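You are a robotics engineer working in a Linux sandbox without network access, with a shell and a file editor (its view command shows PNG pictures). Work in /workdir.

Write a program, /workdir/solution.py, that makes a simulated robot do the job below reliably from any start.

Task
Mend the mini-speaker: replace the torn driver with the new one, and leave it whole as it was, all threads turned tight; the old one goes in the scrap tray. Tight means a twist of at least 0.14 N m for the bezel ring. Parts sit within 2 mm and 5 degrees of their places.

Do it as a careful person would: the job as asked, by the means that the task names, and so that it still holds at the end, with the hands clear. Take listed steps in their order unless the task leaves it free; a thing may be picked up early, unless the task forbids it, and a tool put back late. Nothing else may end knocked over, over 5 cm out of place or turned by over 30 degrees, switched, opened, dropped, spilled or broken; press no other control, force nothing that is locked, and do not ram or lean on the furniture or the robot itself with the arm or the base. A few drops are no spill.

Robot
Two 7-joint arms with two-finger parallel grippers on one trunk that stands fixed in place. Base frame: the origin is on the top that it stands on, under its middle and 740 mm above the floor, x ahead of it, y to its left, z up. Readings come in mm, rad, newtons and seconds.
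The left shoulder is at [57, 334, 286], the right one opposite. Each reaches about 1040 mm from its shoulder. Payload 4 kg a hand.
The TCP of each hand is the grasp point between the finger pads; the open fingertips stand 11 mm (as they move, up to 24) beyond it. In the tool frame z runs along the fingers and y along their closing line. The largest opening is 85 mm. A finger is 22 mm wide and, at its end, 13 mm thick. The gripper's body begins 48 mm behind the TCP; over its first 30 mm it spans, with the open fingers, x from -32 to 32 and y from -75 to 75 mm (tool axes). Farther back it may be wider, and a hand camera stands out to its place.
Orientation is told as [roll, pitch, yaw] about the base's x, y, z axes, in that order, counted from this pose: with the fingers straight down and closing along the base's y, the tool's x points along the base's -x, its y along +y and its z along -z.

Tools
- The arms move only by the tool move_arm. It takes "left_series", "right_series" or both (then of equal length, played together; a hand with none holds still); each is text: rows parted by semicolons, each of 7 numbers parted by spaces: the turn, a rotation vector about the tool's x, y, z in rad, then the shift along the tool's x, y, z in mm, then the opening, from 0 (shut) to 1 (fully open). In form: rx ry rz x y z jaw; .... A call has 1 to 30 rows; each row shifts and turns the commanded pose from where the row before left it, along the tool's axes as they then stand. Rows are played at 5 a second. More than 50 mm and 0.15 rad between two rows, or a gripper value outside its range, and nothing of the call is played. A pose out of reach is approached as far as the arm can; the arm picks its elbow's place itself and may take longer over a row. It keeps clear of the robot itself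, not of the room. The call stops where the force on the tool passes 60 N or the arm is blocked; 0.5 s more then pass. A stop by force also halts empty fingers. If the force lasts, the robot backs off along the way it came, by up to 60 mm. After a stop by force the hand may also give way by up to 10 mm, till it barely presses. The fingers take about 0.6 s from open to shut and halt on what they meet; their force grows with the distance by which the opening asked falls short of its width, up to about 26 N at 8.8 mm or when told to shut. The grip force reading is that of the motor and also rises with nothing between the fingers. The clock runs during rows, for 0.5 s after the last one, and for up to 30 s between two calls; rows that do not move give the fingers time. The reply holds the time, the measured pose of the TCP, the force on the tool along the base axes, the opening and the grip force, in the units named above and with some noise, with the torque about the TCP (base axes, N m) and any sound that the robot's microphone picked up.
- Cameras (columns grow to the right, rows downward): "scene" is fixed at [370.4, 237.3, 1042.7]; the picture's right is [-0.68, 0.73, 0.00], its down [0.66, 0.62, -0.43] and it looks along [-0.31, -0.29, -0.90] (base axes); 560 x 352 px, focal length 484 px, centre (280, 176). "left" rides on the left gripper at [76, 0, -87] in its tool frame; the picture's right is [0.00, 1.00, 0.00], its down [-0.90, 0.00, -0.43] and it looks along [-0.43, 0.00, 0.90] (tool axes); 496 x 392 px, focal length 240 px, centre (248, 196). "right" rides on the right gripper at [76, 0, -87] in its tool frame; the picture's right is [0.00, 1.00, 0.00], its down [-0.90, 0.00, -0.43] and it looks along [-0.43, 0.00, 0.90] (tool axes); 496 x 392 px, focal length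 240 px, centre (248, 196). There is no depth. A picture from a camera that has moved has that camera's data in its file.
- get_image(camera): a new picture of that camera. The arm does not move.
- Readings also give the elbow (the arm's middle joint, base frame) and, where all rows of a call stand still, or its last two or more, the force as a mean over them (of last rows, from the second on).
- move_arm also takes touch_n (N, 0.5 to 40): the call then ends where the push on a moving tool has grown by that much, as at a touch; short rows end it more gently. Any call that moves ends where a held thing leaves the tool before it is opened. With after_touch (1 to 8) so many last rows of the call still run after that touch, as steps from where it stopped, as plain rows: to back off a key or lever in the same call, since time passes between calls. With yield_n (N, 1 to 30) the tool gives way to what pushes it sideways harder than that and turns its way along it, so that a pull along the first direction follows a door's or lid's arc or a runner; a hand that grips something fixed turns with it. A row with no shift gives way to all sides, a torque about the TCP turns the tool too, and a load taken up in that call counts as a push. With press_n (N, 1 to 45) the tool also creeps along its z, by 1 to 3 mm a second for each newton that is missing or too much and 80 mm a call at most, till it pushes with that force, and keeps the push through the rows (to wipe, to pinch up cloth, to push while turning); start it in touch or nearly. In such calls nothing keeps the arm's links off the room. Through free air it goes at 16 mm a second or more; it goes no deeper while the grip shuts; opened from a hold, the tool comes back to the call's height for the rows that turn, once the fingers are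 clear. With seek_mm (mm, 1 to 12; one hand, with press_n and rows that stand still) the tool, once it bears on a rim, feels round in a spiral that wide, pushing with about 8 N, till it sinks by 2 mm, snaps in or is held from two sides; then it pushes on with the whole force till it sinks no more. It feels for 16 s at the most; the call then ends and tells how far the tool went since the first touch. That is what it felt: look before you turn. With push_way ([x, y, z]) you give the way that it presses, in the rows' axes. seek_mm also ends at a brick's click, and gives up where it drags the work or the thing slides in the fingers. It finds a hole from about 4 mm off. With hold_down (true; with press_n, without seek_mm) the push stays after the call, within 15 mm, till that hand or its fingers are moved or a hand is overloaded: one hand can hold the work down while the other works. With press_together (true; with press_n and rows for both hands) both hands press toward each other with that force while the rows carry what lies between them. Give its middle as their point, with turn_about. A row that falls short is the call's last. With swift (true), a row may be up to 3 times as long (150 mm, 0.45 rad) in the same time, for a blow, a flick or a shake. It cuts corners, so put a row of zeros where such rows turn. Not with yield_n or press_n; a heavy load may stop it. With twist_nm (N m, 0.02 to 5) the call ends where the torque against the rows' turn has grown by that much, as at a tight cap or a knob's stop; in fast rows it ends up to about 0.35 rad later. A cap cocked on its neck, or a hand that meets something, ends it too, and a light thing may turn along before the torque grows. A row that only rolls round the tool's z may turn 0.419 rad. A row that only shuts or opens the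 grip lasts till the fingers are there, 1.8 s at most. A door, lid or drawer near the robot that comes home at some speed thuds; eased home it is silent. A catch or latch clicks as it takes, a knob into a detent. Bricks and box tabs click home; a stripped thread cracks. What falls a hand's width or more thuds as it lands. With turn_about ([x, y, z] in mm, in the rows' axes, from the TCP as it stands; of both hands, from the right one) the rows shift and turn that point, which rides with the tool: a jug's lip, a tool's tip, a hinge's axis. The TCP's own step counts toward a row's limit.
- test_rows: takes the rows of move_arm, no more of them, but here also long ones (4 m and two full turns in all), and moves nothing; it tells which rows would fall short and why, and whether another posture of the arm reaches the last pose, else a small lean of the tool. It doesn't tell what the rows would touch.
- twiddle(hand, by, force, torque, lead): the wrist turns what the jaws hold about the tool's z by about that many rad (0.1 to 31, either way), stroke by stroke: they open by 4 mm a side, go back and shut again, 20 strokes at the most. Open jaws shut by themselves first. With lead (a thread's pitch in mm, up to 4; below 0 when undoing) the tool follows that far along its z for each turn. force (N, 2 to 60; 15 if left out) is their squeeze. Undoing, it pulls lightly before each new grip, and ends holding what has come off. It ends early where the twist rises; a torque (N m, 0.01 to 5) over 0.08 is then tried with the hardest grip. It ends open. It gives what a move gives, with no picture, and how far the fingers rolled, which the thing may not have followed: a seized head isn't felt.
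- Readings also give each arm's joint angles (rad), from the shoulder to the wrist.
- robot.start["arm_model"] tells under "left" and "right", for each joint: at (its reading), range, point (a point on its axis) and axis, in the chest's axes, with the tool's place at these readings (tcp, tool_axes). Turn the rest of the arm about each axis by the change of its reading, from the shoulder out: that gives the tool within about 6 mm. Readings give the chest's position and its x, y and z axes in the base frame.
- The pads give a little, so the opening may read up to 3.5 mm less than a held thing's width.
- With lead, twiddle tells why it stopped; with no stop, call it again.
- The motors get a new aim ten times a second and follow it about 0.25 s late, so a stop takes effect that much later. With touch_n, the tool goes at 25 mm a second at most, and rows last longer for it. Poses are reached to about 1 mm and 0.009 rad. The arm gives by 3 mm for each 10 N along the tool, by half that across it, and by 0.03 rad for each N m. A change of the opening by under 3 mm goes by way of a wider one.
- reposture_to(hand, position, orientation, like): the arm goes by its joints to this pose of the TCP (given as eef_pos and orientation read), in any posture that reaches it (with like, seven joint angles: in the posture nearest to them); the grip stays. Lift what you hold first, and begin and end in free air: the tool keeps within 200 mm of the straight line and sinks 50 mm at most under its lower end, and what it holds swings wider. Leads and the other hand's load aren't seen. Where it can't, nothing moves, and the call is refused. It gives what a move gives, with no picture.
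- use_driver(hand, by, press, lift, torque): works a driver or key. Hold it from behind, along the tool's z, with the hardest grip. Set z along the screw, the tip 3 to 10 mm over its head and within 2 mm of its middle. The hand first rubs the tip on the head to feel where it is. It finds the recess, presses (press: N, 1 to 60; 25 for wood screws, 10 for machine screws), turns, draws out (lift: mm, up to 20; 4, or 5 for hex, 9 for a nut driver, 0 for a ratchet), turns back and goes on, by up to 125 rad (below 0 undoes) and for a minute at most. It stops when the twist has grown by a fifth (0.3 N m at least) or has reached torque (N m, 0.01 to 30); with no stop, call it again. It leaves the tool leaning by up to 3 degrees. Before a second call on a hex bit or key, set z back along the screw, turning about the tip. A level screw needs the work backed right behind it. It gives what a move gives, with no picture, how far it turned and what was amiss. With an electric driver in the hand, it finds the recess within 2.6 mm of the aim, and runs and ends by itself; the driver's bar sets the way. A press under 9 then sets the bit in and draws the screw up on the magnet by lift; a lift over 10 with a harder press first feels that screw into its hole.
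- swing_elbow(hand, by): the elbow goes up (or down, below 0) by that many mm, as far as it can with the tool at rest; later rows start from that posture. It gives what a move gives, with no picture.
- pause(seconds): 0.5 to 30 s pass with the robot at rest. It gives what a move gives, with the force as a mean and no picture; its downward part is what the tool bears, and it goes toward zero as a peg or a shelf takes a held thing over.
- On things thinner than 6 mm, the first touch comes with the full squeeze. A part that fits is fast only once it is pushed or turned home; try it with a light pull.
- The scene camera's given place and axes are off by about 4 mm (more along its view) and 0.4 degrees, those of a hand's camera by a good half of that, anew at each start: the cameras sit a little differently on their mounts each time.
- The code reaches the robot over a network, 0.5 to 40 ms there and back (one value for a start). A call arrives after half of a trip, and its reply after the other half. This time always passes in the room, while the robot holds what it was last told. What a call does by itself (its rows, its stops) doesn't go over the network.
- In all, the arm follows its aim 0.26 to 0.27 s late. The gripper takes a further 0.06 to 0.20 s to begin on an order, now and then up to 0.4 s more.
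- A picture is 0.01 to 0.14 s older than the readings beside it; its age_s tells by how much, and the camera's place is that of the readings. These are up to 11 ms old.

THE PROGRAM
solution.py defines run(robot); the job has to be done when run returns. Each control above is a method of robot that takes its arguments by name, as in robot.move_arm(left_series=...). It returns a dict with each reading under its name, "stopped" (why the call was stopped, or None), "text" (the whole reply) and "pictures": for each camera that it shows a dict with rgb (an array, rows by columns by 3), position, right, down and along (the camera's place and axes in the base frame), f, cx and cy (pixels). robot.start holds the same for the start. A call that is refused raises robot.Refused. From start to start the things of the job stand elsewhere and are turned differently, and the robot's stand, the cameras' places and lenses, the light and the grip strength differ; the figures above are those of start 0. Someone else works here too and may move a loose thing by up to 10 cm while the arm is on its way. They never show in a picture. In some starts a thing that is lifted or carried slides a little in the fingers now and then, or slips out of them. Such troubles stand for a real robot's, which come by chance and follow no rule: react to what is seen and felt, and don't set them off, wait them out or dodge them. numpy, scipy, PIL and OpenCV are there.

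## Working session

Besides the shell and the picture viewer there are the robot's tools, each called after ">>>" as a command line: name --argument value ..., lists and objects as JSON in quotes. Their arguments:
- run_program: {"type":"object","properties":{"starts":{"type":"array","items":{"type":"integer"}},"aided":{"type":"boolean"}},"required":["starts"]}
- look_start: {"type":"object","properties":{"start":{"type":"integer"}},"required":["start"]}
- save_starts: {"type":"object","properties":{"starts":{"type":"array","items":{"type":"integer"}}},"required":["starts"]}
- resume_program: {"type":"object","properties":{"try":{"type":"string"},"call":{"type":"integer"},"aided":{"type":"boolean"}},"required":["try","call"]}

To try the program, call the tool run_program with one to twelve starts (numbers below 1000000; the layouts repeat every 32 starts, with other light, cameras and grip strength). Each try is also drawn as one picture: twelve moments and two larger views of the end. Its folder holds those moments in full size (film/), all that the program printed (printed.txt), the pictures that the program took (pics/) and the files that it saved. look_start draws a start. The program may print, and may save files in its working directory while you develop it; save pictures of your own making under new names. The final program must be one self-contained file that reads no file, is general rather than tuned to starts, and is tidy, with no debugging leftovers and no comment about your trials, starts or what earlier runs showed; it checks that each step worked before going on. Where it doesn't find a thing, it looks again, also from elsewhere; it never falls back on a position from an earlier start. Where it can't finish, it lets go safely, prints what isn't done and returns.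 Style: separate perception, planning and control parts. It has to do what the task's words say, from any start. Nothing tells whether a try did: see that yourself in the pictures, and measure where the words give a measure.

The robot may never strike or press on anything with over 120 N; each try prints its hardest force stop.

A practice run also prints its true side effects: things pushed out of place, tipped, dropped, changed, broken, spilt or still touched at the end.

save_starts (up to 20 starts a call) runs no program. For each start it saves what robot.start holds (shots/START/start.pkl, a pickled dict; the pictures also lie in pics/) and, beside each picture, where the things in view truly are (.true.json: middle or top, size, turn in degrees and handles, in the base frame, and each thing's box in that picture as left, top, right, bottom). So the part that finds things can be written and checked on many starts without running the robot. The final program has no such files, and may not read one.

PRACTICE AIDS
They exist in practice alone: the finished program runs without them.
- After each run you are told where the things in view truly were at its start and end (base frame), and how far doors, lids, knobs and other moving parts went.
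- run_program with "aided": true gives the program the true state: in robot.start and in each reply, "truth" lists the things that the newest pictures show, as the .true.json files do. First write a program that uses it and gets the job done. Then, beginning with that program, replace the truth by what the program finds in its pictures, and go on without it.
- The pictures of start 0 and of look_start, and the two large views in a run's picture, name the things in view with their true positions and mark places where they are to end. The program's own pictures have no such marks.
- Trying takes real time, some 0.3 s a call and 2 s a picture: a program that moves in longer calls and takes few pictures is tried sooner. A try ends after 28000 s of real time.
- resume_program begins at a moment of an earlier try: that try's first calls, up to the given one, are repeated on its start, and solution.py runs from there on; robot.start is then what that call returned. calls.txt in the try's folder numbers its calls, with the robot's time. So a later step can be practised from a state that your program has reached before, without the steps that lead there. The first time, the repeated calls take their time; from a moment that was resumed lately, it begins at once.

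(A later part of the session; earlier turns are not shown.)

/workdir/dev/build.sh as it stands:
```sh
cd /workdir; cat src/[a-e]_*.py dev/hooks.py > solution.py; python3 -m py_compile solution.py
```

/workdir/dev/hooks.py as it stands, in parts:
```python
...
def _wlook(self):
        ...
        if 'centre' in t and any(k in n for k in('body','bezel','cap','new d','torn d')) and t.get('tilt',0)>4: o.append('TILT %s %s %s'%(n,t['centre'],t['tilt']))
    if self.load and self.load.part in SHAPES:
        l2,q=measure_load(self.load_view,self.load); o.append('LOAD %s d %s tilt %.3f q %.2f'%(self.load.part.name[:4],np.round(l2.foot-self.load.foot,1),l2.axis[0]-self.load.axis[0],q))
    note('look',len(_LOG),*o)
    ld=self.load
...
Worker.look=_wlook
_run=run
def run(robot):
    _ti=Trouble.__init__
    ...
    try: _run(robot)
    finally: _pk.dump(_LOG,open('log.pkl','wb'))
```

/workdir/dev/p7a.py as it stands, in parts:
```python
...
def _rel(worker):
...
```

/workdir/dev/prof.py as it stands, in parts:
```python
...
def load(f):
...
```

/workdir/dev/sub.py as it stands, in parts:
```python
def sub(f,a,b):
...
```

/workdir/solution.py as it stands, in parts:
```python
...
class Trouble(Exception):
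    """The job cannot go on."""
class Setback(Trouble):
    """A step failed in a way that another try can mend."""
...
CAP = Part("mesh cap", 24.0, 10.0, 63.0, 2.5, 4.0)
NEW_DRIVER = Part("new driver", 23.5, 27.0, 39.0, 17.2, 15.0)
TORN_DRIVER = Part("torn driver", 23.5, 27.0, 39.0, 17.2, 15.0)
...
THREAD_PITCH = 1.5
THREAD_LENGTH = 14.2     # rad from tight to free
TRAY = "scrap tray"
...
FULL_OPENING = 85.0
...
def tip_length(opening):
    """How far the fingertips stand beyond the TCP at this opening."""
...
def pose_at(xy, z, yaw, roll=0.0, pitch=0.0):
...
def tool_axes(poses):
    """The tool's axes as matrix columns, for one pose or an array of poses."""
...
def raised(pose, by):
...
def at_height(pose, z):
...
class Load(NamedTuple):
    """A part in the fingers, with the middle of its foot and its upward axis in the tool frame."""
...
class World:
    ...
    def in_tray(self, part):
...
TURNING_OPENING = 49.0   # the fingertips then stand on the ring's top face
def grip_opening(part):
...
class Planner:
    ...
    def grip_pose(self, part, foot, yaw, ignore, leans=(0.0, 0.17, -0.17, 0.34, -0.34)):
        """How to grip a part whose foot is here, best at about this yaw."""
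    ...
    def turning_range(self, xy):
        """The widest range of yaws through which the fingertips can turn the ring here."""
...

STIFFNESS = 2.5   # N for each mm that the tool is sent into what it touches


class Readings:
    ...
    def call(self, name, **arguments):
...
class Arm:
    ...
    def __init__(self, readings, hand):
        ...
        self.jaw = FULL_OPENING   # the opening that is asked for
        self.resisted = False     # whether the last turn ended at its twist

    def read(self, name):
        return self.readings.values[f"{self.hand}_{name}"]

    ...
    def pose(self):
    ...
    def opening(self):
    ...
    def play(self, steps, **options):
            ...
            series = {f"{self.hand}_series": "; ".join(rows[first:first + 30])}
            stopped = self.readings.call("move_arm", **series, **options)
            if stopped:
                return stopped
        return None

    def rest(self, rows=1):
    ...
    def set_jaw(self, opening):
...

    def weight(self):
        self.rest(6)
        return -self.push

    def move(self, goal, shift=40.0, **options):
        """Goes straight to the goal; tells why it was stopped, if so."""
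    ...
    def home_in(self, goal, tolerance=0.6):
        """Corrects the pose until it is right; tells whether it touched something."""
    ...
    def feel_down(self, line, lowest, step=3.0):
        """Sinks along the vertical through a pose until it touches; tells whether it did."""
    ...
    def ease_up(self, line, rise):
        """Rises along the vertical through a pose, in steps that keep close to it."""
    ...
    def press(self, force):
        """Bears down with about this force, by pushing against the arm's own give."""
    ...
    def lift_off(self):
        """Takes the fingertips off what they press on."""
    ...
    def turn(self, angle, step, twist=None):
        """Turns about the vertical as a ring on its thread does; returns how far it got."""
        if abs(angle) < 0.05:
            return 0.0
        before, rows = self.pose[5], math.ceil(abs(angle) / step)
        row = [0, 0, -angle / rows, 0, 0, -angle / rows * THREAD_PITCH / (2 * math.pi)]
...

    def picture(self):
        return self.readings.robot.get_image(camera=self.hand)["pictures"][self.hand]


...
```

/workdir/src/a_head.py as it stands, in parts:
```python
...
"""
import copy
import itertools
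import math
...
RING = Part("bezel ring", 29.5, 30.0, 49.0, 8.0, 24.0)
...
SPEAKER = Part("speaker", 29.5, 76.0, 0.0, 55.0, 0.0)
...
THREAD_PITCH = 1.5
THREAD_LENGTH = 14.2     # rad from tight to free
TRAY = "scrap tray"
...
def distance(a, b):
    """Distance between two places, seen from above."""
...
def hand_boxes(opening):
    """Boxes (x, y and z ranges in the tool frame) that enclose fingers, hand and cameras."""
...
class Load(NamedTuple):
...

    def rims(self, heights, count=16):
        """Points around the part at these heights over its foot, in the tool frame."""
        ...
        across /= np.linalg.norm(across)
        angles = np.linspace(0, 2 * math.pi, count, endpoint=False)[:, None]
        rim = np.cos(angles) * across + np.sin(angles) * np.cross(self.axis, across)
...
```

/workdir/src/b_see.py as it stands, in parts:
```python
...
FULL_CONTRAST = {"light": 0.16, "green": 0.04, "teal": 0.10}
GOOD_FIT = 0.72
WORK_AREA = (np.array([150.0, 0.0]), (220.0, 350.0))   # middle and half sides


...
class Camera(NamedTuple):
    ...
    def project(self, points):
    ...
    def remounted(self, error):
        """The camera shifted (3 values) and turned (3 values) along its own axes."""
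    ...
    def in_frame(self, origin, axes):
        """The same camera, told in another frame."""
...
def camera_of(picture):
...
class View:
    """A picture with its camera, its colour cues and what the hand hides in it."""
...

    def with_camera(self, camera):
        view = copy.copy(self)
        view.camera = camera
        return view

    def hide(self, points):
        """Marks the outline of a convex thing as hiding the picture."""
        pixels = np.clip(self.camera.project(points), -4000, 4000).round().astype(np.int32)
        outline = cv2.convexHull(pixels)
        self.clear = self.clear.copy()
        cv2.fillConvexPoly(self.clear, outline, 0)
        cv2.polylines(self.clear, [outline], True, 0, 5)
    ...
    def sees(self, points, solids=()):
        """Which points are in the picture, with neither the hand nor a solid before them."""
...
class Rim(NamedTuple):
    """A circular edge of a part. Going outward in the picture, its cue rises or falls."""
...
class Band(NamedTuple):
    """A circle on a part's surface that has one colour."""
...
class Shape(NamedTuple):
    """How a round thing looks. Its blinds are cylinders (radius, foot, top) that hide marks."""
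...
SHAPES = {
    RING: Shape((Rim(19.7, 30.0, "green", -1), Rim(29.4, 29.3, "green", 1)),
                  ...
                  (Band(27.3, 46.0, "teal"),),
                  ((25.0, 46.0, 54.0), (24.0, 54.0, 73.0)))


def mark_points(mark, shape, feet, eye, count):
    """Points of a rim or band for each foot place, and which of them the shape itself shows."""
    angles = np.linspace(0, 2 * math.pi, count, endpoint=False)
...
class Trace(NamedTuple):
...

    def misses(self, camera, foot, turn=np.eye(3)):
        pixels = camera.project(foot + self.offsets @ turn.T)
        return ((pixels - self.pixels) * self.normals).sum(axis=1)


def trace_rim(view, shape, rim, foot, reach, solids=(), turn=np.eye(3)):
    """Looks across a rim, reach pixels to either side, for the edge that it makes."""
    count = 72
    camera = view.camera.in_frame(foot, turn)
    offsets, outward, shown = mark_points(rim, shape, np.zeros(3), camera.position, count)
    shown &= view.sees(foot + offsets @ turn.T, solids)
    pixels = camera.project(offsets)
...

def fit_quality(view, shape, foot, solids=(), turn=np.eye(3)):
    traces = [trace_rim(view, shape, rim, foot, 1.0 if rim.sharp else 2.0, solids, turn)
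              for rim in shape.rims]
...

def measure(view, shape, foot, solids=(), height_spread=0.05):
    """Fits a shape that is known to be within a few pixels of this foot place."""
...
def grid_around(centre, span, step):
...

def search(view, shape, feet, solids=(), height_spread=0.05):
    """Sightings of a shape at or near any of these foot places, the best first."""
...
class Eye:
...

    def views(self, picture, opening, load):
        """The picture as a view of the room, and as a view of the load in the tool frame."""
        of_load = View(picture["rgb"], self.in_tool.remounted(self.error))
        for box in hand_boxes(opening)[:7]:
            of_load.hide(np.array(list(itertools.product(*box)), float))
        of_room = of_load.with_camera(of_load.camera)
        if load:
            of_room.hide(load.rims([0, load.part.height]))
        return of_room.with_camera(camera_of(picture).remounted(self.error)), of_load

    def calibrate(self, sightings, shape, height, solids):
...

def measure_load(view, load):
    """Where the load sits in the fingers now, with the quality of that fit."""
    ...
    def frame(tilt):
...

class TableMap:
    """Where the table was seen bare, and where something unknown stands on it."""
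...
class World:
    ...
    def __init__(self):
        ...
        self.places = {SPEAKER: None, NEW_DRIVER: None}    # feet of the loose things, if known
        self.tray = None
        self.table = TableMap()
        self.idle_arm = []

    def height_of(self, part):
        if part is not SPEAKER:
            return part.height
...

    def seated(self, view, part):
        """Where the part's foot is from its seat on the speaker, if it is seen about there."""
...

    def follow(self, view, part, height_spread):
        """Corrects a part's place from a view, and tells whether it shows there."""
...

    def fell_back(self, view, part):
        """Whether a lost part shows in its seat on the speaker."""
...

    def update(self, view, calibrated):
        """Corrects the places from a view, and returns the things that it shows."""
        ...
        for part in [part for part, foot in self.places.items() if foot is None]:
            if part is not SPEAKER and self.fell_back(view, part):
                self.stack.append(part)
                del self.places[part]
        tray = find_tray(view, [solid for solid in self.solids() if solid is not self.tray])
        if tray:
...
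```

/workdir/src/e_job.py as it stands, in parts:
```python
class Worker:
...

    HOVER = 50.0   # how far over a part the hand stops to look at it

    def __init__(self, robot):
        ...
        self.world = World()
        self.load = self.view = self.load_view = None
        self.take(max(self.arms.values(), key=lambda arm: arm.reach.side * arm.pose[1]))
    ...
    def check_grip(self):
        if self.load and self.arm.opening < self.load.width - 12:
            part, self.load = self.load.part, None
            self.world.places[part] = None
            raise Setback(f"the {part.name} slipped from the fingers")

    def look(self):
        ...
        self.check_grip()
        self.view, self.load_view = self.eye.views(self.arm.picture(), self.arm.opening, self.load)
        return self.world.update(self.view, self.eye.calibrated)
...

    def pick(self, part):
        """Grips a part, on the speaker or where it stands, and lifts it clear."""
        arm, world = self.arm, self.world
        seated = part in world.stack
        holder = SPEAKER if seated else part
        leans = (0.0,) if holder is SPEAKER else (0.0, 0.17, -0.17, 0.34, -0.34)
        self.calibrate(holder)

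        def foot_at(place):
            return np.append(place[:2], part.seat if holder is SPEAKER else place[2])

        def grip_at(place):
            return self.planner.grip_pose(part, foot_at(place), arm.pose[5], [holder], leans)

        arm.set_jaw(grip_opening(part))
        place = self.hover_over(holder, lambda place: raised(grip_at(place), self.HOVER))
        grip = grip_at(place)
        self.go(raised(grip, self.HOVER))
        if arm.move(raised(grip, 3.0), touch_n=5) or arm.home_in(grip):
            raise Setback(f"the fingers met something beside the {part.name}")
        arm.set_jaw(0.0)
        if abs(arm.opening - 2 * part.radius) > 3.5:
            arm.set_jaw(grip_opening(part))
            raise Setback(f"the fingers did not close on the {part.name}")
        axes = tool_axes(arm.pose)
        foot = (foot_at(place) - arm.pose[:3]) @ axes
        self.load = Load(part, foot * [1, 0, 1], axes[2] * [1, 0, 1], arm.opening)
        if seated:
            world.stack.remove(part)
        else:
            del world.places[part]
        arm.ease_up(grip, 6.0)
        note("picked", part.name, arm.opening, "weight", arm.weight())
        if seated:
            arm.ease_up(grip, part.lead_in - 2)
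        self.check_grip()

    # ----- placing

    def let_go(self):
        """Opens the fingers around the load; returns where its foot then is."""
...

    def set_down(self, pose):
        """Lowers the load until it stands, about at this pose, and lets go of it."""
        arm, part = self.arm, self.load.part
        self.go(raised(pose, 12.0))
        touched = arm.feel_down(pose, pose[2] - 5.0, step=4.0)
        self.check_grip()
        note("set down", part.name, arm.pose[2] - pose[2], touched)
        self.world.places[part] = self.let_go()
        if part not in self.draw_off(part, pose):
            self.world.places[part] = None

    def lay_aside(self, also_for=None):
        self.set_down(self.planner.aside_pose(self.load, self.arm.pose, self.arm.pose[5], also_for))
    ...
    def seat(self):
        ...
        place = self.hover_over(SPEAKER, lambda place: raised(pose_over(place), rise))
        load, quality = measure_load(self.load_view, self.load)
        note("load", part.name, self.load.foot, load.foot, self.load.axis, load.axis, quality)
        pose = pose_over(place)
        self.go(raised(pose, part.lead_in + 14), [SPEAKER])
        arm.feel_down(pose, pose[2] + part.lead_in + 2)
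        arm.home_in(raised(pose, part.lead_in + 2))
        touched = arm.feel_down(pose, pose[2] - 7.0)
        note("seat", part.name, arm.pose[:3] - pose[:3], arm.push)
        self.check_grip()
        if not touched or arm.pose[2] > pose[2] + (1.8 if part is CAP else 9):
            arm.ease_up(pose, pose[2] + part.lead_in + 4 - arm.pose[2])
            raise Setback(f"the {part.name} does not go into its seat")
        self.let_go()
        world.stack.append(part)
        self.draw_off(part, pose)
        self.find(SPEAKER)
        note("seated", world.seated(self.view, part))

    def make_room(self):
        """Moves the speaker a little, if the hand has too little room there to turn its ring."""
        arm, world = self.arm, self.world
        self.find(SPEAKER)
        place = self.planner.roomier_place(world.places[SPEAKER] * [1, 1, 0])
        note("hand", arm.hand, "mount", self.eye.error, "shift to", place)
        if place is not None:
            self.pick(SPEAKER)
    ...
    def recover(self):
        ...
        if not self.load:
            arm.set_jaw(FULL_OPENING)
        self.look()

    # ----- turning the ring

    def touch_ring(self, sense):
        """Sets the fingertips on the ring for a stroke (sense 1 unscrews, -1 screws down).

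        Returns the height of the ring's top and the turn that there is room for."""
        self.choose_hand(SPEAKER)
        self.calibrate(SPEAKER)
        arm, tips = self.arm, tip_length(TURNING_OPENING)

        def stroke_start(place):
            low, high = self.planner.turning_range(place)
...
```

```bash
cd /workdir; cat dev/p7a.py; cat dev/th.py; cat dev/sub.py; ls dev; f=$(ls -d runs/027* | head -1); grep -v " look " $f/notes.txt | cut -c1-150
```

```text
def _T_(v): return {t['name']:t for t in v.get('truth',[])}
_ST['th']=0.0; _ST['prev']=None
_rc2=Readings.call
def _call2(self,name,**k):
    h='left' if 'left_series' in k or k.get('hand')=='left' else 'right'
    q0=self.values[h+'_joint angles'][6]; f0=self.values[h+'_wrist_force'][2]
    r=_rc2(self,name,**k); T=_T_(self.values)
    if 'bezel ring' in T and 'mini-speaker body' in T:
        rel=math.radians(T['bezel ring']['yaw']-T['mini-speaker body']['yaw'])
        if _ST['prev'] is not None:
            guess=0.0
            if f0>6 and name=='move_arm': guess=-sum(float(r_.split()[2]) for r_ in k[h+'_series'].split(';'))
            if r and guess: guess=math.copysign(abs(self.values[h+'_joint angles'][6]-q0),guess)
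            _ST['th']+=guess+wrapped(rel-_ST['prev']-guess)
        _ST['prev']=rel
    return r
Readings.call=_call2
def _rel(worker):
    T=_T_(worker.arm.readings.values)
    return [(int(T[k]['yaw']),T[k].get('tilt',0)) for k in ('bezel ring','mini-speaker body','mesh cap','new driver') if k in T]
def _curve(worker,sense,steps,limit):
    arm=worker.arm; last=[]
    for s in steps:
        arm.play([[0,0,-sense*s/2,0,0,-sense*s/2*THREAD_PITCH/6.283]]*2)
        m=arm.read('moment')[2]; last.append(_ST['th'])
        note('curve','%.3f'%-_ST['th'],m,arm.pose[2],_rel(worker))
        if abs(m)>limit or (len(last)>3 and abs(last[-1]-last[-3])<.03): break
        arm.press(33)
def _screw(self):
    worker=self.worker; tot=0; _ST['th']=0.0
    while tot<11.7:
        h,room=worker.touch_ring(-1); arm=worker.arm; note('start',_rel(worker),h-self.tight_height,_ST['th'])
        tot-=arm.turn(-min(room,11.8-tot),0.2,SNUG_TWIST); arm.lift_off()
    h,room=worker.touch_ring(-1); arm=worker.arm; note('start',_rel(worker),room,_ST['th']); arm.press(33)
    _curve(worker,-1,[.07]*55,0.34)
    _curve(worker,1,[.07]*9,0.6)

    arm.lift_off(); self.tight=True
Repair.screw_tight=_screw
import sys,re,glob,pickle,numpy as np
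for f in sorted([f for a in sys.argv[1:] for f in glob.glob(f'runs/{a}*')],key=lambda f:(f[:8],int(f.split('start')[-1]))):
    try: L=pickle.load(open(f+'/log.pkl','rb'))
    except OSError: continue
    ev=[(float(m[1]),float(m[2]),m[3]) for m in re.finditer(r'([\d.]+) turned (\S+) (True|False)',open(f+'/notes.txt').read())]
    o=[];prev=None;tot=0
    for e in L:
        if e['stack'][-1:]!=['bezel ring'] or 'new driver' not in e['stack']: continue
        T={t['name']:t for t in e['truth']}
        if 'bezel ring' not in T or 'mini-speaker body' not in T: continue
        r,b=T['bezel ring']['yaw'],T['mini-speaker body']['yaw']
        if prev:
            s=[x for x in ev if prev[2]<x[0]<e['time']]; cmd=sum(x[1] for x in s)
            d=np.radians(r-b-prev[0]+prev[1]); d=(d-cmd-1+np.pi)%(2*np.pi)+cmd+1-np.pi; tot+=d
            if s: o.append('%.2f%s>%.2f(b%d)'%(-cmd,'!'*(s[-1][2]=='True'),-d,(b-prev[1]+180)%360-180))
        prev=(r,b,e['time'])
    print(f[5:],'total %.2f'%-tot,' '.join(o))
def sub(f,a,b):
    f='/workdir/src/'+{'a':'a_head','b':'b_see','c':'c_plan','d':'d_arm','e':'e_job'}[f]+'.py' if len(f)==1 else f
    s=open(f).read(); assert s.count(a)==1,(f,a,s.count(a)); open(f,'w').write(s.replace(a,b))
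build.sh
collect1.py
cv.py
e1.py
e10.py
e2.py
e3.py
e4.py
e5.py
e6.py
e7.py
e8.py
e9.py
hooks.py
last.sh
lay.py
lib0.py
lim.pkl
loads.pkl
m1.png
m2.png
mont.py
ov.py
p1.py
p2.py
p3.py
p4.py
p5.py
p6.py
p7a.py
p7b.py
p7c.py
p7d.py
p7e.py
prof.py
replay.py
sm.py
sub.py
t1.py
t10.py
t11.py
t12.py
t13.py
t2.py
t3.py
t4.py
t5.py
t6.py
t7.py
t8.py
t9.py
th.py
tr.sh
vis.py
  42.2 hand right mount [-2.66  0.22  0.32 -0.    0.    0.  ] shift to [136.42  34.17   0.  ]
  55.0 picked speaker 59.00 weight 2.50
  64.2 done find the parts
  73.5 ring [136.85  35.03   0.12] 75.35 4.36 14.80
  83.5 turned 4.36 76.55 [-0.23, -0.15, -0.03]
 102.2 ring [137.25  36.23   1.24] 76.65 4.36 15.00
 107.1 turned 8.72 77.15 [-0.24, -0.12, 0.01]
 126.0 ring [137.36  36.77   2.26] 77.45 4.36 14.30
 130.9 turned 13.08 78.25 [-0.2, -0.1, -0.02]
 148.3 ring [137.43  37.5    3.11] 78.45 4.36 13.40
 150.6 turned 14.79 78.45 [-0.15, 0.1, -0.06]
 153.1 done unscrew the bezel ring
 165.5 picked bezel ring 58.50 weight -0.10
 176.5 set down bezel ring -0.00 True
 182.6 done take off the bezel ring
 195.1 picked mesh cap 47.10 weight 0.50
 202.3 set down mesh cap -0.10 True
 206.7 done take off the mesh cap
 219.9 picked torn driver 46.90 weight 0.50
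 234.2 set down torn driver -1.72 True
 238.5 done scrap the torn driver
 260.0 picked new driver 46.80 weight 1.80
 263.6 load new driver [-0.32 -0.   38.2 ] [-0.82  0.59 37.75] [-0.  0. -1.] [-0.  0. -1.] 0.85
 274.3 seat new driver [-0.42 -0.22  0.2 ] -0.30
 278.8 seated [0.01 0.29 0.69]
 278.8 done fit the new driver
 294.8 picked mesh cap 47.10 weight 0.70
 298.9 load mesh cap [ 0.22 -0.   23.4 ] [-1.2   0.55 24.25] [-0.  0. -1.] [-0.01  0.   -1.  ] 0.86
 306.4 seat mesh cap [-0.11 -0.31  0.7 ] 1.00
 310.7 seated [ 1.35 -0.14 -1.7 ]
 310.7 done fit the mesh cap
 324.5 picked bezel ring 58.50 weight 0.90
 328.4 load bezel ring [-0.28  0.   27.3 ] [ 0.29  0.64 26.62] [ 0.  0. -1.] [-0.01  0.   -1.  ] 0.92
 339.6 seat bezel ring [-0.54 -0.78 -0.1 ] 0.80
 345.9 seated None
 345.9 done fit the bezel ring
 358.2 ring [136.13  38.59   2.8 ] 78.55 4.36 12.50
 363.3 turned -4.26 False [-0.06, -0.01, -0.02] 3.20
 378.4 ring [136.68  40.45   2.03] 77.65 4.36 12.60
 383.3 turned -4.36 False [-0.07, 0.0, 0.04] 2.30
 400.4 ring [136.63  41.1    0.98] 76.65 4.36 12.40
 405.1 turned -3.86 False [-0.05, 0.0, 0.0] 1.30
 420.7 ring [135.71  43.12   0.07] 75.45 4.36 13.80
 421.5 turned -0.02 True [0.02, 0.05, 0.02] 0.10
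 430.9 ring [135.43  43.33  -0.04] 75.25 4.36 15.30
 435.7 turned -0.15 True [-0.13, 0.0, 0.01] -0.10
 446.2 ring [135.51  43.86   0.33] 75.35 4.36 13.90
 450.9 turned -0.20 True [-0.07, 0.0, 0.03] 0.00
 452.2 done screw the bezel ring tight
```

```bash
cd /workdir; cp -r src src_bak1; grep " seat \| set down " runs/02[1-9]*/notes.txt runs/03*/notes.txt | python3 -c "
import sys,re
for l in sys.stdin:
    m=re.search(r'seat (.*) \[(.*)\]',l)
    if m:
        z=float(m[2].split()[2])
        if abs(z)>1: print(l.strip()[5:100])
    m=re.search(r'set down (.*) (\S+) (True|False)',l)
    if m and abs(float(m[2]))>1.2: print(l.strip()[5:100])
"; grep -h "picked" runs/02[6-9]*/notes.txt runs/03*/notes.txt | python3 -c "
import sys,re,collections,numpy as np
d=collections.defaultdict(list)
for l in sys.stdin:
    m=re.search(r'picked (.*) (\S+) weight (\S+)',l); d[m[1]].append((float(m[2]),float(m[3])))
for k,v in d.items(): v=np.array(v); print(k,len(v),v.mean(0).round(2),v.std(0).round(2),v.min(0),v.max(0))"
```

```text
021_start8/notes.txt: 346.4 seat bezel ring [-0.34 -0.15  2.8 ] -2.10
026_start0/notes.txt: 264.8 set down torn driver -1.65 True
026_start1/notes.txt: 193.3 set down bezel ring 7.10 True
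026_start1/notes.txt: 256.4 set down torn driver -1.66 True
026_start3/notes.txt: 239.4 set down torn driver 4.84 True
027_start0/notes.txt: 234.2 set down torn driver -1.72 True
027_start1/notes.txt: 173.0 set down bezel ring 3.20 True
027_start1/notes.txt: 234.4 set down torn driver -1.43 True
027_start1/notes.txt: 345.7 seat bezel ring [ 0.12 -0.06  3.21] 0.20
027_start2/notes.txt: 326.4 seat mesh cap [ 0.23 -0.2  -3.3 ] 1.00
027_start2/notes.txt: 339.4 seat mesh cap [-0.05 -0.58 -3.5 ] 1.70
027_start2/notes.txt: 354.4 seat mesh cap [-0.19 -0.03 -3.7 ] 1.60
027_start2/notes.txt: 368.7 seat mesh cap [ 0.38  0.96 -3.7 ] 0.50
027_start3/notes.txt: 250.2 seat new driver [-0.42 -0.2   7.9 ] 0.90
027_start3/notes.txt: 264.2 seat new driver [-0.34 -0.06  8.1 ] -0.10
027_start3/notes.txt: 278.5 seat new driver [0.42 0.11 7.7 ] 1.10
027_start3/notes.txt: 292.7 seat new driver [ 0.49 -0.15  8.  ] 0.60
027_start3/notes.txt: 307.3 seat new driver [-0.28 -0.29  8.1 ] -0.60
027_start3/notes.txt: 321.0 seat new driver [ 0.26 -0.3   8.  ] -0.40
027_start3/notes.txt: 334.6 seat new driver [0.46 0.13 8.  ] 0.10
027_start3/notes.txt: 341.2 set down new driver 8.20 True
027_start5/notes.txt: 301.4 seat mesh cap [ 0.79 -0.86 -3.7 ] 0.10
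027_start5/notes.txt: 315.1 seat mesh cap [ 1.09  0.19 -3.4 ] -0.20
027_start5/notes.txt: 330.3 seat mesh cap [-0.02 -0.38 -3.9 ] -0.20
027_start5/notes.txt: 343.7 seat mesh cap [ 0.55  0.59 -4.  ] 1.00
027_start5/notes.txt: 359.7 seat mesh cap [ 0.31  0.41 -3.9 ] 1.10
027_start5/notes.txt: 375.0 seat mesh cap [-0.14  0.32 -3.8 ] -0.40
027_start5/notes.txt: 410.6 seat bezel ring [-0.49 -0.68  3.9 ] 0.10
027_start6/notes.txt: 252.6 set down torn driver -1.37 True
027_start9/notes.txt: 266.1 set down torn driver -1.43 True
030_start10/notes.txt: 223.1 set down torn driver -1.50 True
032_start9/notes.txt: 259.5 set down torn driver -1.43 True
034_start9/notes.txt: 267.2 seat bezel ring [ 0.54 -0.28  3.21] -0.30
036_start22/notes.txt: 236.3 seat bezel ring [0.07 0.05 3.01] 3.10
speaker 14 [58.66  2.39] [0.27 0.51] [58.3  1.6] [59.1  3.3]
bezel ring 68 [58.63  0.4 ] [0.25 0.52] [58.1 -0.8] [59.1  1.5]
mesh cap 43 [ 4.727e+01 -1.000e-02] [0.28 0.57] [46.7 -1. ] [47.8  1.3]
torn driver 21 [46.83  0.4 ] [0.16 0.42] [46.4 -0.2] [47.   1.3]
new driver 16 [46.59  0.32] [0.79 1.38] [43.6 -4.6] [47.1  1.8]
```

```bash
cd /workdir; cat > dev/ed1.py <<'EOF'
from sub import sub
import re
# ---------------- head
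sub('a','THREAD_LENGTH = 14.2     # rad from tight to free','THREAD_LENGTH = 12.6     # rad from where the thread takes to where it is tight\nSPEAKER_WEIGHT = 2.4')
sub('a','''    def rims(self, heights, count=16):''','''    def rims(self, heights):''')
sub('a','2 * math.pi, count, endpoint=False)[:, None]','2 * math.pi, 16, endpoint=False)[:, None]')
# ---------------- perception
s=open('/workdir/src/b_see.py').read()
i,j=s.index('def measure_load'),s.index('class TableMap')
open('/workdir/src/b_see.py','w').write(s[:i]+s[j:])
sub('b','''    def misses(self, camera, foot, turn=np.eye(3)):
        pixels = camera.project(foot + self.offsets @ turn.T)
''','''    def misses(self, camera, foot):
        pixels = camera.project(foot + self.offsets)
''')
sub('b','def trace_rim(view, shape, rim, foot, reach, solids=(), turn=np.eye(3)):','def trace_rim(view, shape, rim, foot, reach, solids):')
sub('b','camera = view.camera.in_frame(foot, turn)','camera = view.camera.in_frame(foot, np.eye(3))')
sub('b','view.sees(foot + offsets @ turn.T, solids)','view.sees(foot + offsets, solids)')
sub('b','def fit_quality(view, shape, foot, solids=(), turn=np.eye(3)):','def fit_quality(view, shape, foot, solids):')
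sub('b','else 2.0, solids, turn)','else 2.0, solids)')
sub('b','def measure(view, shape, foot, solids=(), height_spread=0.05):','def measure(view, shape, foot, solids, height_spread):')
sub('b','def search(view, shape, feet, solids=(), height_spread=0.05):','def search(view, shape, feet, solids, height_spread):')
sub('b','''    def views(self, picture, opening, load):
        """The picture as a view of the room, and as a view of the load in the tool frame."""
        of_load = View(picture["rgb"], self.in_tool.remounted(self.error))
        for box in hand_boxes(opening)[:7]:
            of_load.hide(np.array(list(itertools.product(*box)), float))
        of_room = of_load.with_camera(of_load.camera)
        if load:
            of_room.hide(load.rims([0, load.part.height]))
        return of_room.with_camera(camera_of(picture).remounted(self.error)), of_load
''','''    def view(self, picture, opening, load):
        """The picture as a view of the room, in which the hand and its load are marked."""
        view = View(picture["rgb"], camera_of(picture).remounted(self.error))
        camera = self.in_tool.remounted(self.error)
        for box in hand_boxes(opening)[:7]:
            view.hide(camera.project(np.array(list(itertools.product(*box)), float)))
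        if load:
            view.hide(camera.project(load.rims([0, load.part.height])))
        return view
''')
sub('b','''    def with_camera(self, camera):
        view = copy.copy(self)
        view.camera = camera
        return view

    def hide(self, points):
        """Marks the outline of a convex thing as hiding the picture."""
        pixels = np.clip(self.camera.project(points), -4000, 4000).round().astype(np.int32)
        outline = cv2.convexHull(pixels)
        self.clear = self.clear.copy()
''','''    def hide(self, pixels):
        """Marks all that lies between these pixels as hidden."""
        outline = cv2.convexHull(np.clip(pixels, -4000, 4000).round().astype(np.int32))
''')
sub('a','import copy\n','')
sub('b','''                  ((25.0, 46.0, 54.0), (24.0, 54.0, 73.0)))
''','''                  ((25.0, 46.0, 54.0), (24.0, 54.0, 73.0)))
# The ring with the dark cap showing through it.
RING_ON_CAP = Shape((Rim(19.7, 30.0, "light", 1), Rim(29.4, 29.3, "green", 1)),
                    (Band(8.0, 25.0, "dark"), Band(24.5, 30.0, "metal")))
''')
sub('b','''        self.tray = None
        self.table = TableMap()
''','''        self.misfits = {}          # parts that missed their seats, with how far they are off
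        self.ring_fast = True      # whether the ring is on its thread
        self.tray = None
        self.table = TableMap()
''')
sub('b','''    def height_of(self, part):
''','''    def take_up(self, part):
        self.places.pop(part, None)
        if part in self.stack:
            self.stack.remove(part)

    def put(self, part, foot):
        """Notes that a part stands loose with its foot here, or with None that it is lost."""
        self.take_up(part)
        self.misfits.pop(part, None)
        self.places[part] = foot

    def height_of(self, part):
''')
s=open('/workdir/src/b_see.py').read()
i,j=s.index('    def seated(self'),s.index('    def follow(')
s=s[:i]+'''    def check_seat(self, view, part):
        """Looks for a part on the speaker, and notes whether it is there and how it sits."""
        if self.places[SPEAKER] is None:
            return
        seat = np.append(self.places[SPEAKER][:2], part.seat)
        spots = grid_around(seat, 12.0, 2.0).reshape(-1, 2)
        feet = np.column_stack([spots, np.full(len(spots), part.seat)])
        shape = RING_ON_CAP if part is RING else SHAPES[part]
        for foot, quality in search(view, shape, feet, self.solids([SPEAKER]), 1.5):
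            note("seated", part.name, foot - seat, quality)
            if quality > GOOD_FIT:
                self.take_up(part)
                self.stack.append(part)
                self.ring_fast |= part is RING
                if distance(foot, seat) > SEAT_TOLERANCE or foot[2] > seat[2] + 2.5:
                    self.misfits[part] = foot - seat
                return

'''+s[j:]
i,j=s.index('    def fell_back(self'),s.index('    def update(')
s=s[:i]+s[j:]
open('/workdir/src/b_see.py','w').write(s)
sub('b','''            if part is not SPEAKER and self.fell_back(view, part):
                self.stack.append(part)
                del self.places[part]
''','''            if part is not SPEAKER and self.height_of(SPEAKER) <= part.seat + part.lead_in:
                self.check_seat(view, part)
''')
sub('b','GOOD_FIT = 0.72\n','GOOD_FIT = 0.72\nSEAT_TOLERANCE = 1.8\n')
EOF
cd dev && python3 ed1.py; grep -n "def update" -A22 ../src/b_see.py
```

```text
517:    def update(self, view, calibrated):
518-        """Corrects the places from a view, and returns the things that it shows."""
519-        seen = set()
520-        for part in [part for part, foot in self.places.items() if foot is None]:
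521-            if part is not SPEAKER and self.height_of(SPEAKER) <= part.seat + part.lead_in:
522-                self.check_seat(view, part)
523-        tray = find_tray(view, [solid for solid in self.solids() if solid is not self.tray])
524-        if tray:
525-            self.tray = tray
526-            seen.add(TRAY)
527-        for part in self.places:
528-            on_thread = part is SPEAKER and RING in self.stack
529-            if self.follow(view, part, 6.0 if not calibrated else 2.0 if on_thread else 0.05):
530-                seen.add(part)
531-        self.table.note(view, self.solids(), self.tray)
532-        return seen
```

```bash
cd /workdir; cat > dev/ed2.py <<'EOF'
from sub import sub
sub('b','''        """Looks for a part on the speaker, and notes whether it is there and how it sits."""
        if self.places[SPEAKER] is None:
''','''        """Looks for a part on the speaker and notes how it sits; if not seen, it is lost."""
        self.put(part, None)
        if self.places[SPEAKER] is None:
''')
# ---------------- control
sub('d','''            stopped = self.readings.call("move_arm", **series, **options)
            if stopped:
                return stopped
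''','''            stopped = self.readings.call("move_arm", **series, **options)
            if stopped:
                # Whether a part has really left the fingers is told by their opening.
                return None if "left the tool" in stopped else stopped
''')
sub('d','''    def weight(self):
        self.rest(6)
        return -self.push
''','''    def mean_of(self, name, count):
        """The mean of several readings of the force or moment about the vertical."""
        values = []
        for _ in range(count):
            self.rest()
            values.append(self.read(name)[2])
        return float(np.mean(values))

    def weight(self):
        return -self.mean_of("wrist_force", 8)

    def twist(self):
        """The twist on the tool, above zero where tightening is resisted."""
        return self.mean_of("moment", 4)
''')
sub('d','''        if abs(angle) < 0.05:
            return 0.0
''','''        self.resisted = False
        if abs(angle) < 0.01:
            return 0.0
''')
sub('d','''    def picture(self):''','''    def wind_up(self, sense, twist, most):
        """Turns in small steps until this twist stands; returns the turn, or None after most."""
        step = 0.025
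        for count in range(1, round(most / step) + 1):
            self.turn(sense * step, step)
            note("wind", sense, self.read("moment")[2], self.push, _ST.get('th', 0.0))
            if -sense * self.read("moment")[2] > twist - 0.04 and -sense * self.twist() > twist:
                return count * step
        return None

    def picture(self):''')
# ---------------- job
sub('e','self.load = self.view = self.load_view = None','self.load = self.view = None')
sub('e','''            part, self.load = self.load.part, None
            self.world.places[part] = None
''','''            part, self.load = self.load.part, None
            self.world.put(part, None)
''')
sub('e','self.view, self.load_view = self.eye.views(self.arm.picture(), self.arm.opening, self.load)','self.view = self.eye.view(self.arm.picture(), self.arm.opening, self.load)')
s=open('/workdir/src/e_job.py').read()
i,j=s.index('    def pick(self'),s.index('    # ----- placing')
s=s[:i]+'''    def pick(self, part):
        """Grips a part, on the speaker or where it stands, and lifts it clear."""
        arm, world = self.arm, self.world
        seated = part in world.stack
        holder = SPEAKER if seated else part
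        leans = (0.0,) if holder is SPEAKER else (0.0, 0.17, -0.17, 0.34, -0.34)
        self.calibrate(holder)

        def foot_at(place):
            if holder is SPEAKER:
                return np.append(place[:2], part.seat) + world.misfits.get(part, 0.0)
            return place

        def grip_at(place):
            return self.planner.grip_pose(part, foot_at(place), arm.pose[5], [holder], leans)

        arm.set_jaw(grip_opening(part))
        place = self.hover_over(holder, lambda place: raised(grip_at(place), self.HOVER))
        grip = grip_at(place)
        self.go(raised(grip, self.HOVER))
        if arm.move(raised(grip, 3.0), touch_n=5) or arm.home_in(grip):
            raise Setback(f"the fingers met something beside the {part.name}")
        arm.set_jaw(0.0)
        if abs(arm.opening - 2 * part.radius) > 3.5:
            arm.set_jaw(grip_opening(part))
            raise Setback(f"the fingers did not close on the {part.name}")
        axes = tool_axes(arm.pose)
        foot = (foot_at(place) - arm.pose[:3]) @ axes
        self.load = Load(part, foot * [1, 0, 1], axes[2] * [1, 0, 1], arm.opening)
        if seated and part is RING and self.lifts_speaker(grip):
            self.let_go()
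            world.ring_fast = True
            raise Setback("the ring is still on its thread")
        world.take_up(part)
        arm.ease_up(grip, grip[2] + max(part.lead_in * seated + 4.0, 6.0) - arm.pose[2])
        note("picked", part.name, arm.opening)
        self.check_grip()

    def lifts_speaker(self, line):
        """Lifts the load a little. If the speaker comes along, sets it down and tells so."""
        arm, low = self.arm, self.arm.pose[2]
        arm.ease_up(line, 6.0)
        weight = arm.weight()
        note("weight", weight)
        if weight < 0.6 * SPEAKER_WEIGHT:
            return False
        arm.feel_down(line, low - 3.0)
        return True

'''+s[j:]
i,j=s.index('    def set_down(self'),s.index('    def lay_aside(')
s=s[:i]+'''    def set_down(self, pose):
        """Lowers the load until it stands, about at this pose, and lets go of it."""
        arm, part = self.arm, self.load.part
        self.go(raised(pose, 20.0))
        touched = arm.feel_down(pose, pose[2] - 7.0, step=5.0)
        self.check_grip()
        note("set down", part.name, arm.pose[2] - pose[2], touched)
        self.world.put(part, self.let_go())
        if part not in self.draw_off(part, at_height(pose, arm.pose[2])):
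            self.world.put(part, None)

'''+s[j:]
i,j=s.index('        load, quality = measure_load'),s.index('    def make_room(')
s=s[:i]+'''        pose = pose_over(place)
        self.go(raised(pose, part.lead_in + 16), [SPEAKER])
        touched = (arm.feel_down(pose, pose[2] + part.lead_in + 2)
                   or arm.home_in(raised(pose, part.lead_in + 2))
                   or arm.feel_down(pose, pose[2] - 7.0))
        note("seat", part.name, arm.pose[:3] - pose[:3], arm.push, arm.opening)
        self.check_grip()
        # A part that touches early may just have slid down in the fingers.
        early = arm.pose[2] - pose[2]
        is_in = early < 2.0 or (self.lifts_speaker(pose) if part is RING else early < MOST_SLIDE)
        if not (touched and is_in):
            arm.ease_up(pose, max(pose[2] + part.lead_in + MOST_SLIDE - arm.pose[2], 6.0))
            world.misfits[part] = np.zeros(3)
            raise Setback(f"the {part.name} does not go into its seat")
        self.let_go()
        world.stack.append(part)
        self.draw_off(part, at_height(pose, arm.pose[2]))
        self.find(SPEAKER)
        world.check_seat(self.view, part)
        if part not in world.stack or part in world.misfits:
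            raise Setback(f"the {part.name} does not sit right")

'''+s[j:]
i=s.index('    # ----- turning the ring')
s=s[:i]+'''
class RingTurner:
    """Turns the ring in strokes, with the fingertips pressing on its top face."""

    LIGHT_PRESS = 14.0
    FIRM_PRESS = 42.0
    FREE_TWIST = 0.09    # a ring that runs free takes less than this
    PROOF_TWIST = 0.16   # the twist that is asked for, and a margin
    MOST_TWIST = 0.30
    FREE_RUN = THREAD_LENGTH - 1.2   # up to here the ring runs free
    OVERRUN = 2.2        # turned beyond the thread's end, to be sure that the ring is off
    MOST_STROKES = 30

    def __init__(self, worker):
        self.worker = worker
        self.tight_height = None
        self.depth = THREAD_LENGTH   # how far the ring is turned down its thread

    @property
    def arm(self):
        return self.worker.arm

    def touch(self, sense):
        """Sets the fingertips on the ring for a stroke (sense 1 unscrews, -1 screws down).

        Returns the turn that there is room for."""
        worker, tips = self.worker, tip_length(TURNING_OPENING)
        worker.choose_hand(SPEAKER)
        worker.calibrate(SPEAKER)
        arm = self.arm

        def stroke(place):
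            low, high = worker.planner.turning_range(place)
            if high - low < 0.3:
                raise Setback("the hand has no room to turn the ring")
            # A stroke that screws down leaves room to turn back a little.
            first, last = (low, high) if sense > 0 else (max(high - 0.35, (low + high) / 2), low)
            return pose_at(place, SPEAKER.height + place[2] + tips, first), abs(last - first)

        if arm.jaw != TURNING_OPENING:
            arm.set_jaw(TURNING_OPENING)
        place = worker.hover_over(SPEAKER, lambda place: raised(stroke(place)[0], 18.0 - place[2]))
        line, room = stroke(place)
        worker.go(raised(line, 15.0), [SPEAKER])
        if not (arm.feel_down(line, line[2] + 4.0, 6.0) or arm.home_in(raised(line, 3.5))
                or arm.feel_down(line, line[2] - 6.0)):
            raise Setback("the fingertips do not find the ring")
        self.gauge()
        note("ring", place, room)
        return room

    def gauge(self):
        """Presses lightly, and corrects the count of the turns by the ring's height."""
        self.arm.press(self.LIGHT_PRESS)
        height = self.arm.pose[2]
        self.tight_height = self.tight_height or height
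        depth = THREAD_LENGTH - (height - self.tight_height) / THREAD_PITCH * 2 * math.pi
        note("gauge", self.depth, depth, _ST.get('th', 0.0))
        self.depth = float(np.clip(self.depth, depth - 2.8, depth + 2.8))

    def turn(self, angle, step, twist=None):
        turned = self.arm.turn(angle, step, twist)
        self.depth -= turned
        note("turned", turned, self.arm.resisted, self.arm.read("moment"), self.depth)
        return abs(turned)

    def unscrew(self):
        for _ in range(self.MOST_STROKES):
            room = self.touch(1)
            if self.depth < 1.0 and not self.started:
                self.turn(-0.0, 0.1)
            if self.depth > self.FREE_RUN:
                self.arm.press(self.FIRM_PRESS)
                room -= self.turn(min(room, 1.3), 0.1)
                if -self.arm.twist() > self.FREE_TWIST:
                    self.depth = THREAD_LENGTH
                self.arm.press(self.LIGHT_PRESS)
            if self.depth <= self.FREE_RUN:
                self.turn(min(room, self.depth + self.OVERRUN), 0.2)
            self.arm.lift_off()
            if self.depth < 0.2 - self.OVERRUN:
                self.depth = 0.0
                return
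        raise Trouble("the ring does not come loose")

    def screw_tight(self):
        for _ in range(self.MOST_STROKES):
            room = self.touch(-1)
            room -= self.turn(-np.clip(self.FREE_RUN - self.depth, 0, room), 0.2, self.FREE_TWIST)
            tight = False
            if room > 0.15:
                self.arm.press(self.FIRM_PRESS)
                room -= self.turn(-min(room, 2.6), 0.04, self.PROOF_TWIST)
                if self.arm.resisted or self.arm.twist() > self.PROOF_TWIST:
                    self.turn(-np.clip(room, 0, 0.3), 0.04, self.MOST_TWIST)
                    tight = self.holds()
                self.gauge()
            self.arm.lift_off()
            if tight:
                if self.depth < self.FREE_RUN - 1.0:
                    raise Trouble("the ring jams before it is down")
                return
        raise Trouble("the ring does not get tight")

    def holds(self):
        """Whether the ring stands the asked twist both ways: first back, and last home."""
        back = self.arm.wind_up(1, self.PROOF_TWIST, 0.3)
        if back is None:
            return False
        if back > 0.09:
            # The thread binds only after some slack, so the ring is set well past that slack.
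            self.arm.turn(0.05, 0.025)
        home = self.arm.wind_up(-1, self.PROOF_TWIST, 0.2)
        note("NOTE holds", back, home, _ST.get('th', 0.0))
        return home is not None


class Repair:
    """The steps of the job, in their order."""

    MOST_SETBACKS = 10
    MOST_STEPS = 50

    def __init__(self, robot):
        self.worker = Worker(robot)
        self.world = self.worker.world
        self.turner = RingTurner(self.worker)
        self.prepared = self.tight = False

    def open_steps(self):
        """What is still to do, judged from how things now stand."""
        world, load = self.world, self.worker.load
        closed = TORN_DRIVER in world.stack

        def is_in_the_way(part):
            at_hand = part in world.stack or (load and load.part is part)
            return at_hand and (closed or part in world.misfits)

        steps = [
            (not self.prepared, "find the parts", self.prepare),
            (is_in_the_way(RING) and world.ring_fast, "unscrew the bezel ring", self.unscrew),
            *[(is_in_the_way(part), f"lay the {part.name} aside", partial(self.bring, part, None))
              for part in (RING, CAP, NEW_DRIVER)],
            (NEW_DRIVER not in world.stack and not world.in_tray(TORN_DRIVER),
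             "scrap the torn driver", partial(self.bring, TORN_DRIVER, TRAY)),
            *[(closed or part not in world.stack, f"fit the {part.name}",
               partial(self.bring, part, SPEAKER)) for part in (NEW_DRIVER, CAP, RING)],
            (not self.tight, "screw the bezel ring tight", self.screw_tight)]
        return [(name, step) for is_open, name, step in steps if is_open]

    def work(self):
        setbacks = 0
        for _ in range(self.MOST_STEPS):
            if not self.open_steps():
                return
            name, step = self.open_steps()[0]
            try:
                step()
                note("done", name)
            except Setback:
                setbacks += 1
                if setbacks > self.MOST_SETBACKS:
                    raise
                with suppress(Setback):
                    self.worker.recover()
        raise Trouble("the work makes no headway")

    def prepare(self):
        worker = self.worker
        if not self.world.tray:
            worker.survey()
        worker.choose_hand(SPEAKER, NEW_DRIVER, TRAY, enough=25.0)
        worker.calibrate(SPEAKER)
        worker.make_room()
        self.prepared = True

    def bring(self, part, target):
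        """Carries a part to the speaker or the tray, or with no target lays it aside."""
        worker = self.worker
        if not worker.load:
            worker.find(part)
            source = SPEAKER if part in self.world.stack else part
            if not worker.choose_hand(source, target or source):
                worker.choose_hand(source)
                worker.pick(part)
                worker.lay_aside(also_for=worker.other.reach)
                return
            worker.pick(part)
        {None: worker.lay_aside, TRAY: worker.lay_in_tray, SPEAKER: worker.seat}[target]()

    def unscrew(self):
        self.turner.unscrew()
        self.world.ring_fast = False

    def screw_tight(self):
        self.turner.screw_tight()
        self.tight = True


def run(robot):
    repair = Repair(robot)
    try:
        repair.work()
    except (Trouble, robot.Refused) as trouble:
        undone = "; ".join(name for name, _ in repair.open_steps())
        print(f"Stopped: {trouble}. Not done: {undone}.")
    with suppress(Trouble, robot.Refused):
        repair.worker.withdraw()
'''
s=s.replace('''            if self.depth < 1.0 and not self.started:
                self.turn(-0.0, 0.1)
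''','')
s=s.replace('''            arm.set_jaw(FULL_OPENING)
        self.look()
''','''            arm.set_jaw(FULL_OPENING)
        self.look()

    def withdraw(self):
        """Sets down what is still held, and takes the hand clear."""
        arm = self.arm
        if self.load:
            with suppress(Trouble):
                self.lay_aside()
        if self.load:
            arm.feel_down(arm.pose, 15.0, step=7.0)
            self.let_go()
        self.go(at_height(arm.pose, max(arm.pose[2], 200.0)))
''')
open('/workdir/src/e_job.py','w').write(s)
sub('e','''    HOVER = 50.0   # how far over a part the hand stops to look at it
''','''    HOVER = 50.0   # how far over a part the hand stops to look at it
''')
sub('d','STIFFNESS = 2.5   # N for each mm that the tool is sent into what it touches\n','STIFFNESS = 2.5    # N for each mm that the tool is sent into what it touches\nMOST_SLIDE = 9.5   # a part that slides farther than this falls from the fingers\n')
# hooks
h=open('/workdir/dev/hooks.py').read()
i,j=h.index("    if self.load and self.load.part in SHAPES:"),h.index("    note('look'")
h=h[:i]+"    if self.load: o.append('LOAD %s %.1f'%(self.load.part.name[:4],self.arm.opening))\n"+h[j:]
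p=open('/workdir/dev/p7a.py').read()
h=h.replace("_run=run\n",p[:p.index('def _rel(')]+"_run=run\n")
h=h.replace("    finally: _pk.dump","    finally: note('NOTE end th',_ST['th']); _pk.dump")
open('/workdir/dev/hooks.py','w').write(h)
EOF
cd dev && python3 ed2.py && cd .. && sh dev/build.sh && python3 -m pyflakes solution.py; sed -n '/def make_room/,/def withdraw/p' src/e_job.py
```

```text
    def make_room(self):
        """Moves the speaker a little, if the hand has too little room there to turn its ring."""
        arm, world = self.arm, self.world
        self.find(SPEAKER)
        place = self.planner.roomier_place(world.places[SPEAKER] * [1, 1, 0])
        note("hand", arm.hand, "mount", self.eye.error, "shift to", place)
        if place is not None:
            self.pick(SPEAKER)
            poses = self.planner.setting_poses(self.load, place)
            pose = poses[np.abs(poses[:, 5] - arm.pose[5]).argmin()]
            arm.travel(raised(pose, 5.0), 10.0)
            arm.feel_down(pose, pose[2] - 3.0)
            self.check_grip()
            world.places[SPEAKER] = self.let_go() * [1, 1, 0]
            self.draw_off(SPEAKER, pose)

    def recover(self):
        """After a setback: frees the hand from where it is, and takes a fresh look."""
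        arm = self.arm
        with suppress(Setback):
            self.check_grip()
        arm.travel(at_height(arm.pose, max(arm.pose[2] + 10.0, 150.0)), 15.0)
        if not self.load:
            arm.set_jaw(FULL_OPENING)
        self.look()
    def withdraw(self):
python3.13: No module named pyflakes
```

```bash
cd /workdir/dev; python3 - <<'EOF'
from sub import sub
sub('e','''        worker = self.worker
        if not self.world.tray:
''','''        worker = self.worker
        if worker.load:
            worker.lay_aside()
        if not self.world.tray:
''')
sub('e','''    def unscrew(self):
        for _ in range(self.MOST_STROKES):
''','''    def unscrew(self):
        if self.depth < 1.0:
            # A ring that has only just taken comes off only after it was turned down a little.
            self.turn(-min(self.touch(-1), 1.5), 0.2)
            self.arm.lift_off()
        for _ in range(self.MOST_STROKES):
''')
EOF
cd ..; sh dev/build.sh
```

```text
(no output)
```

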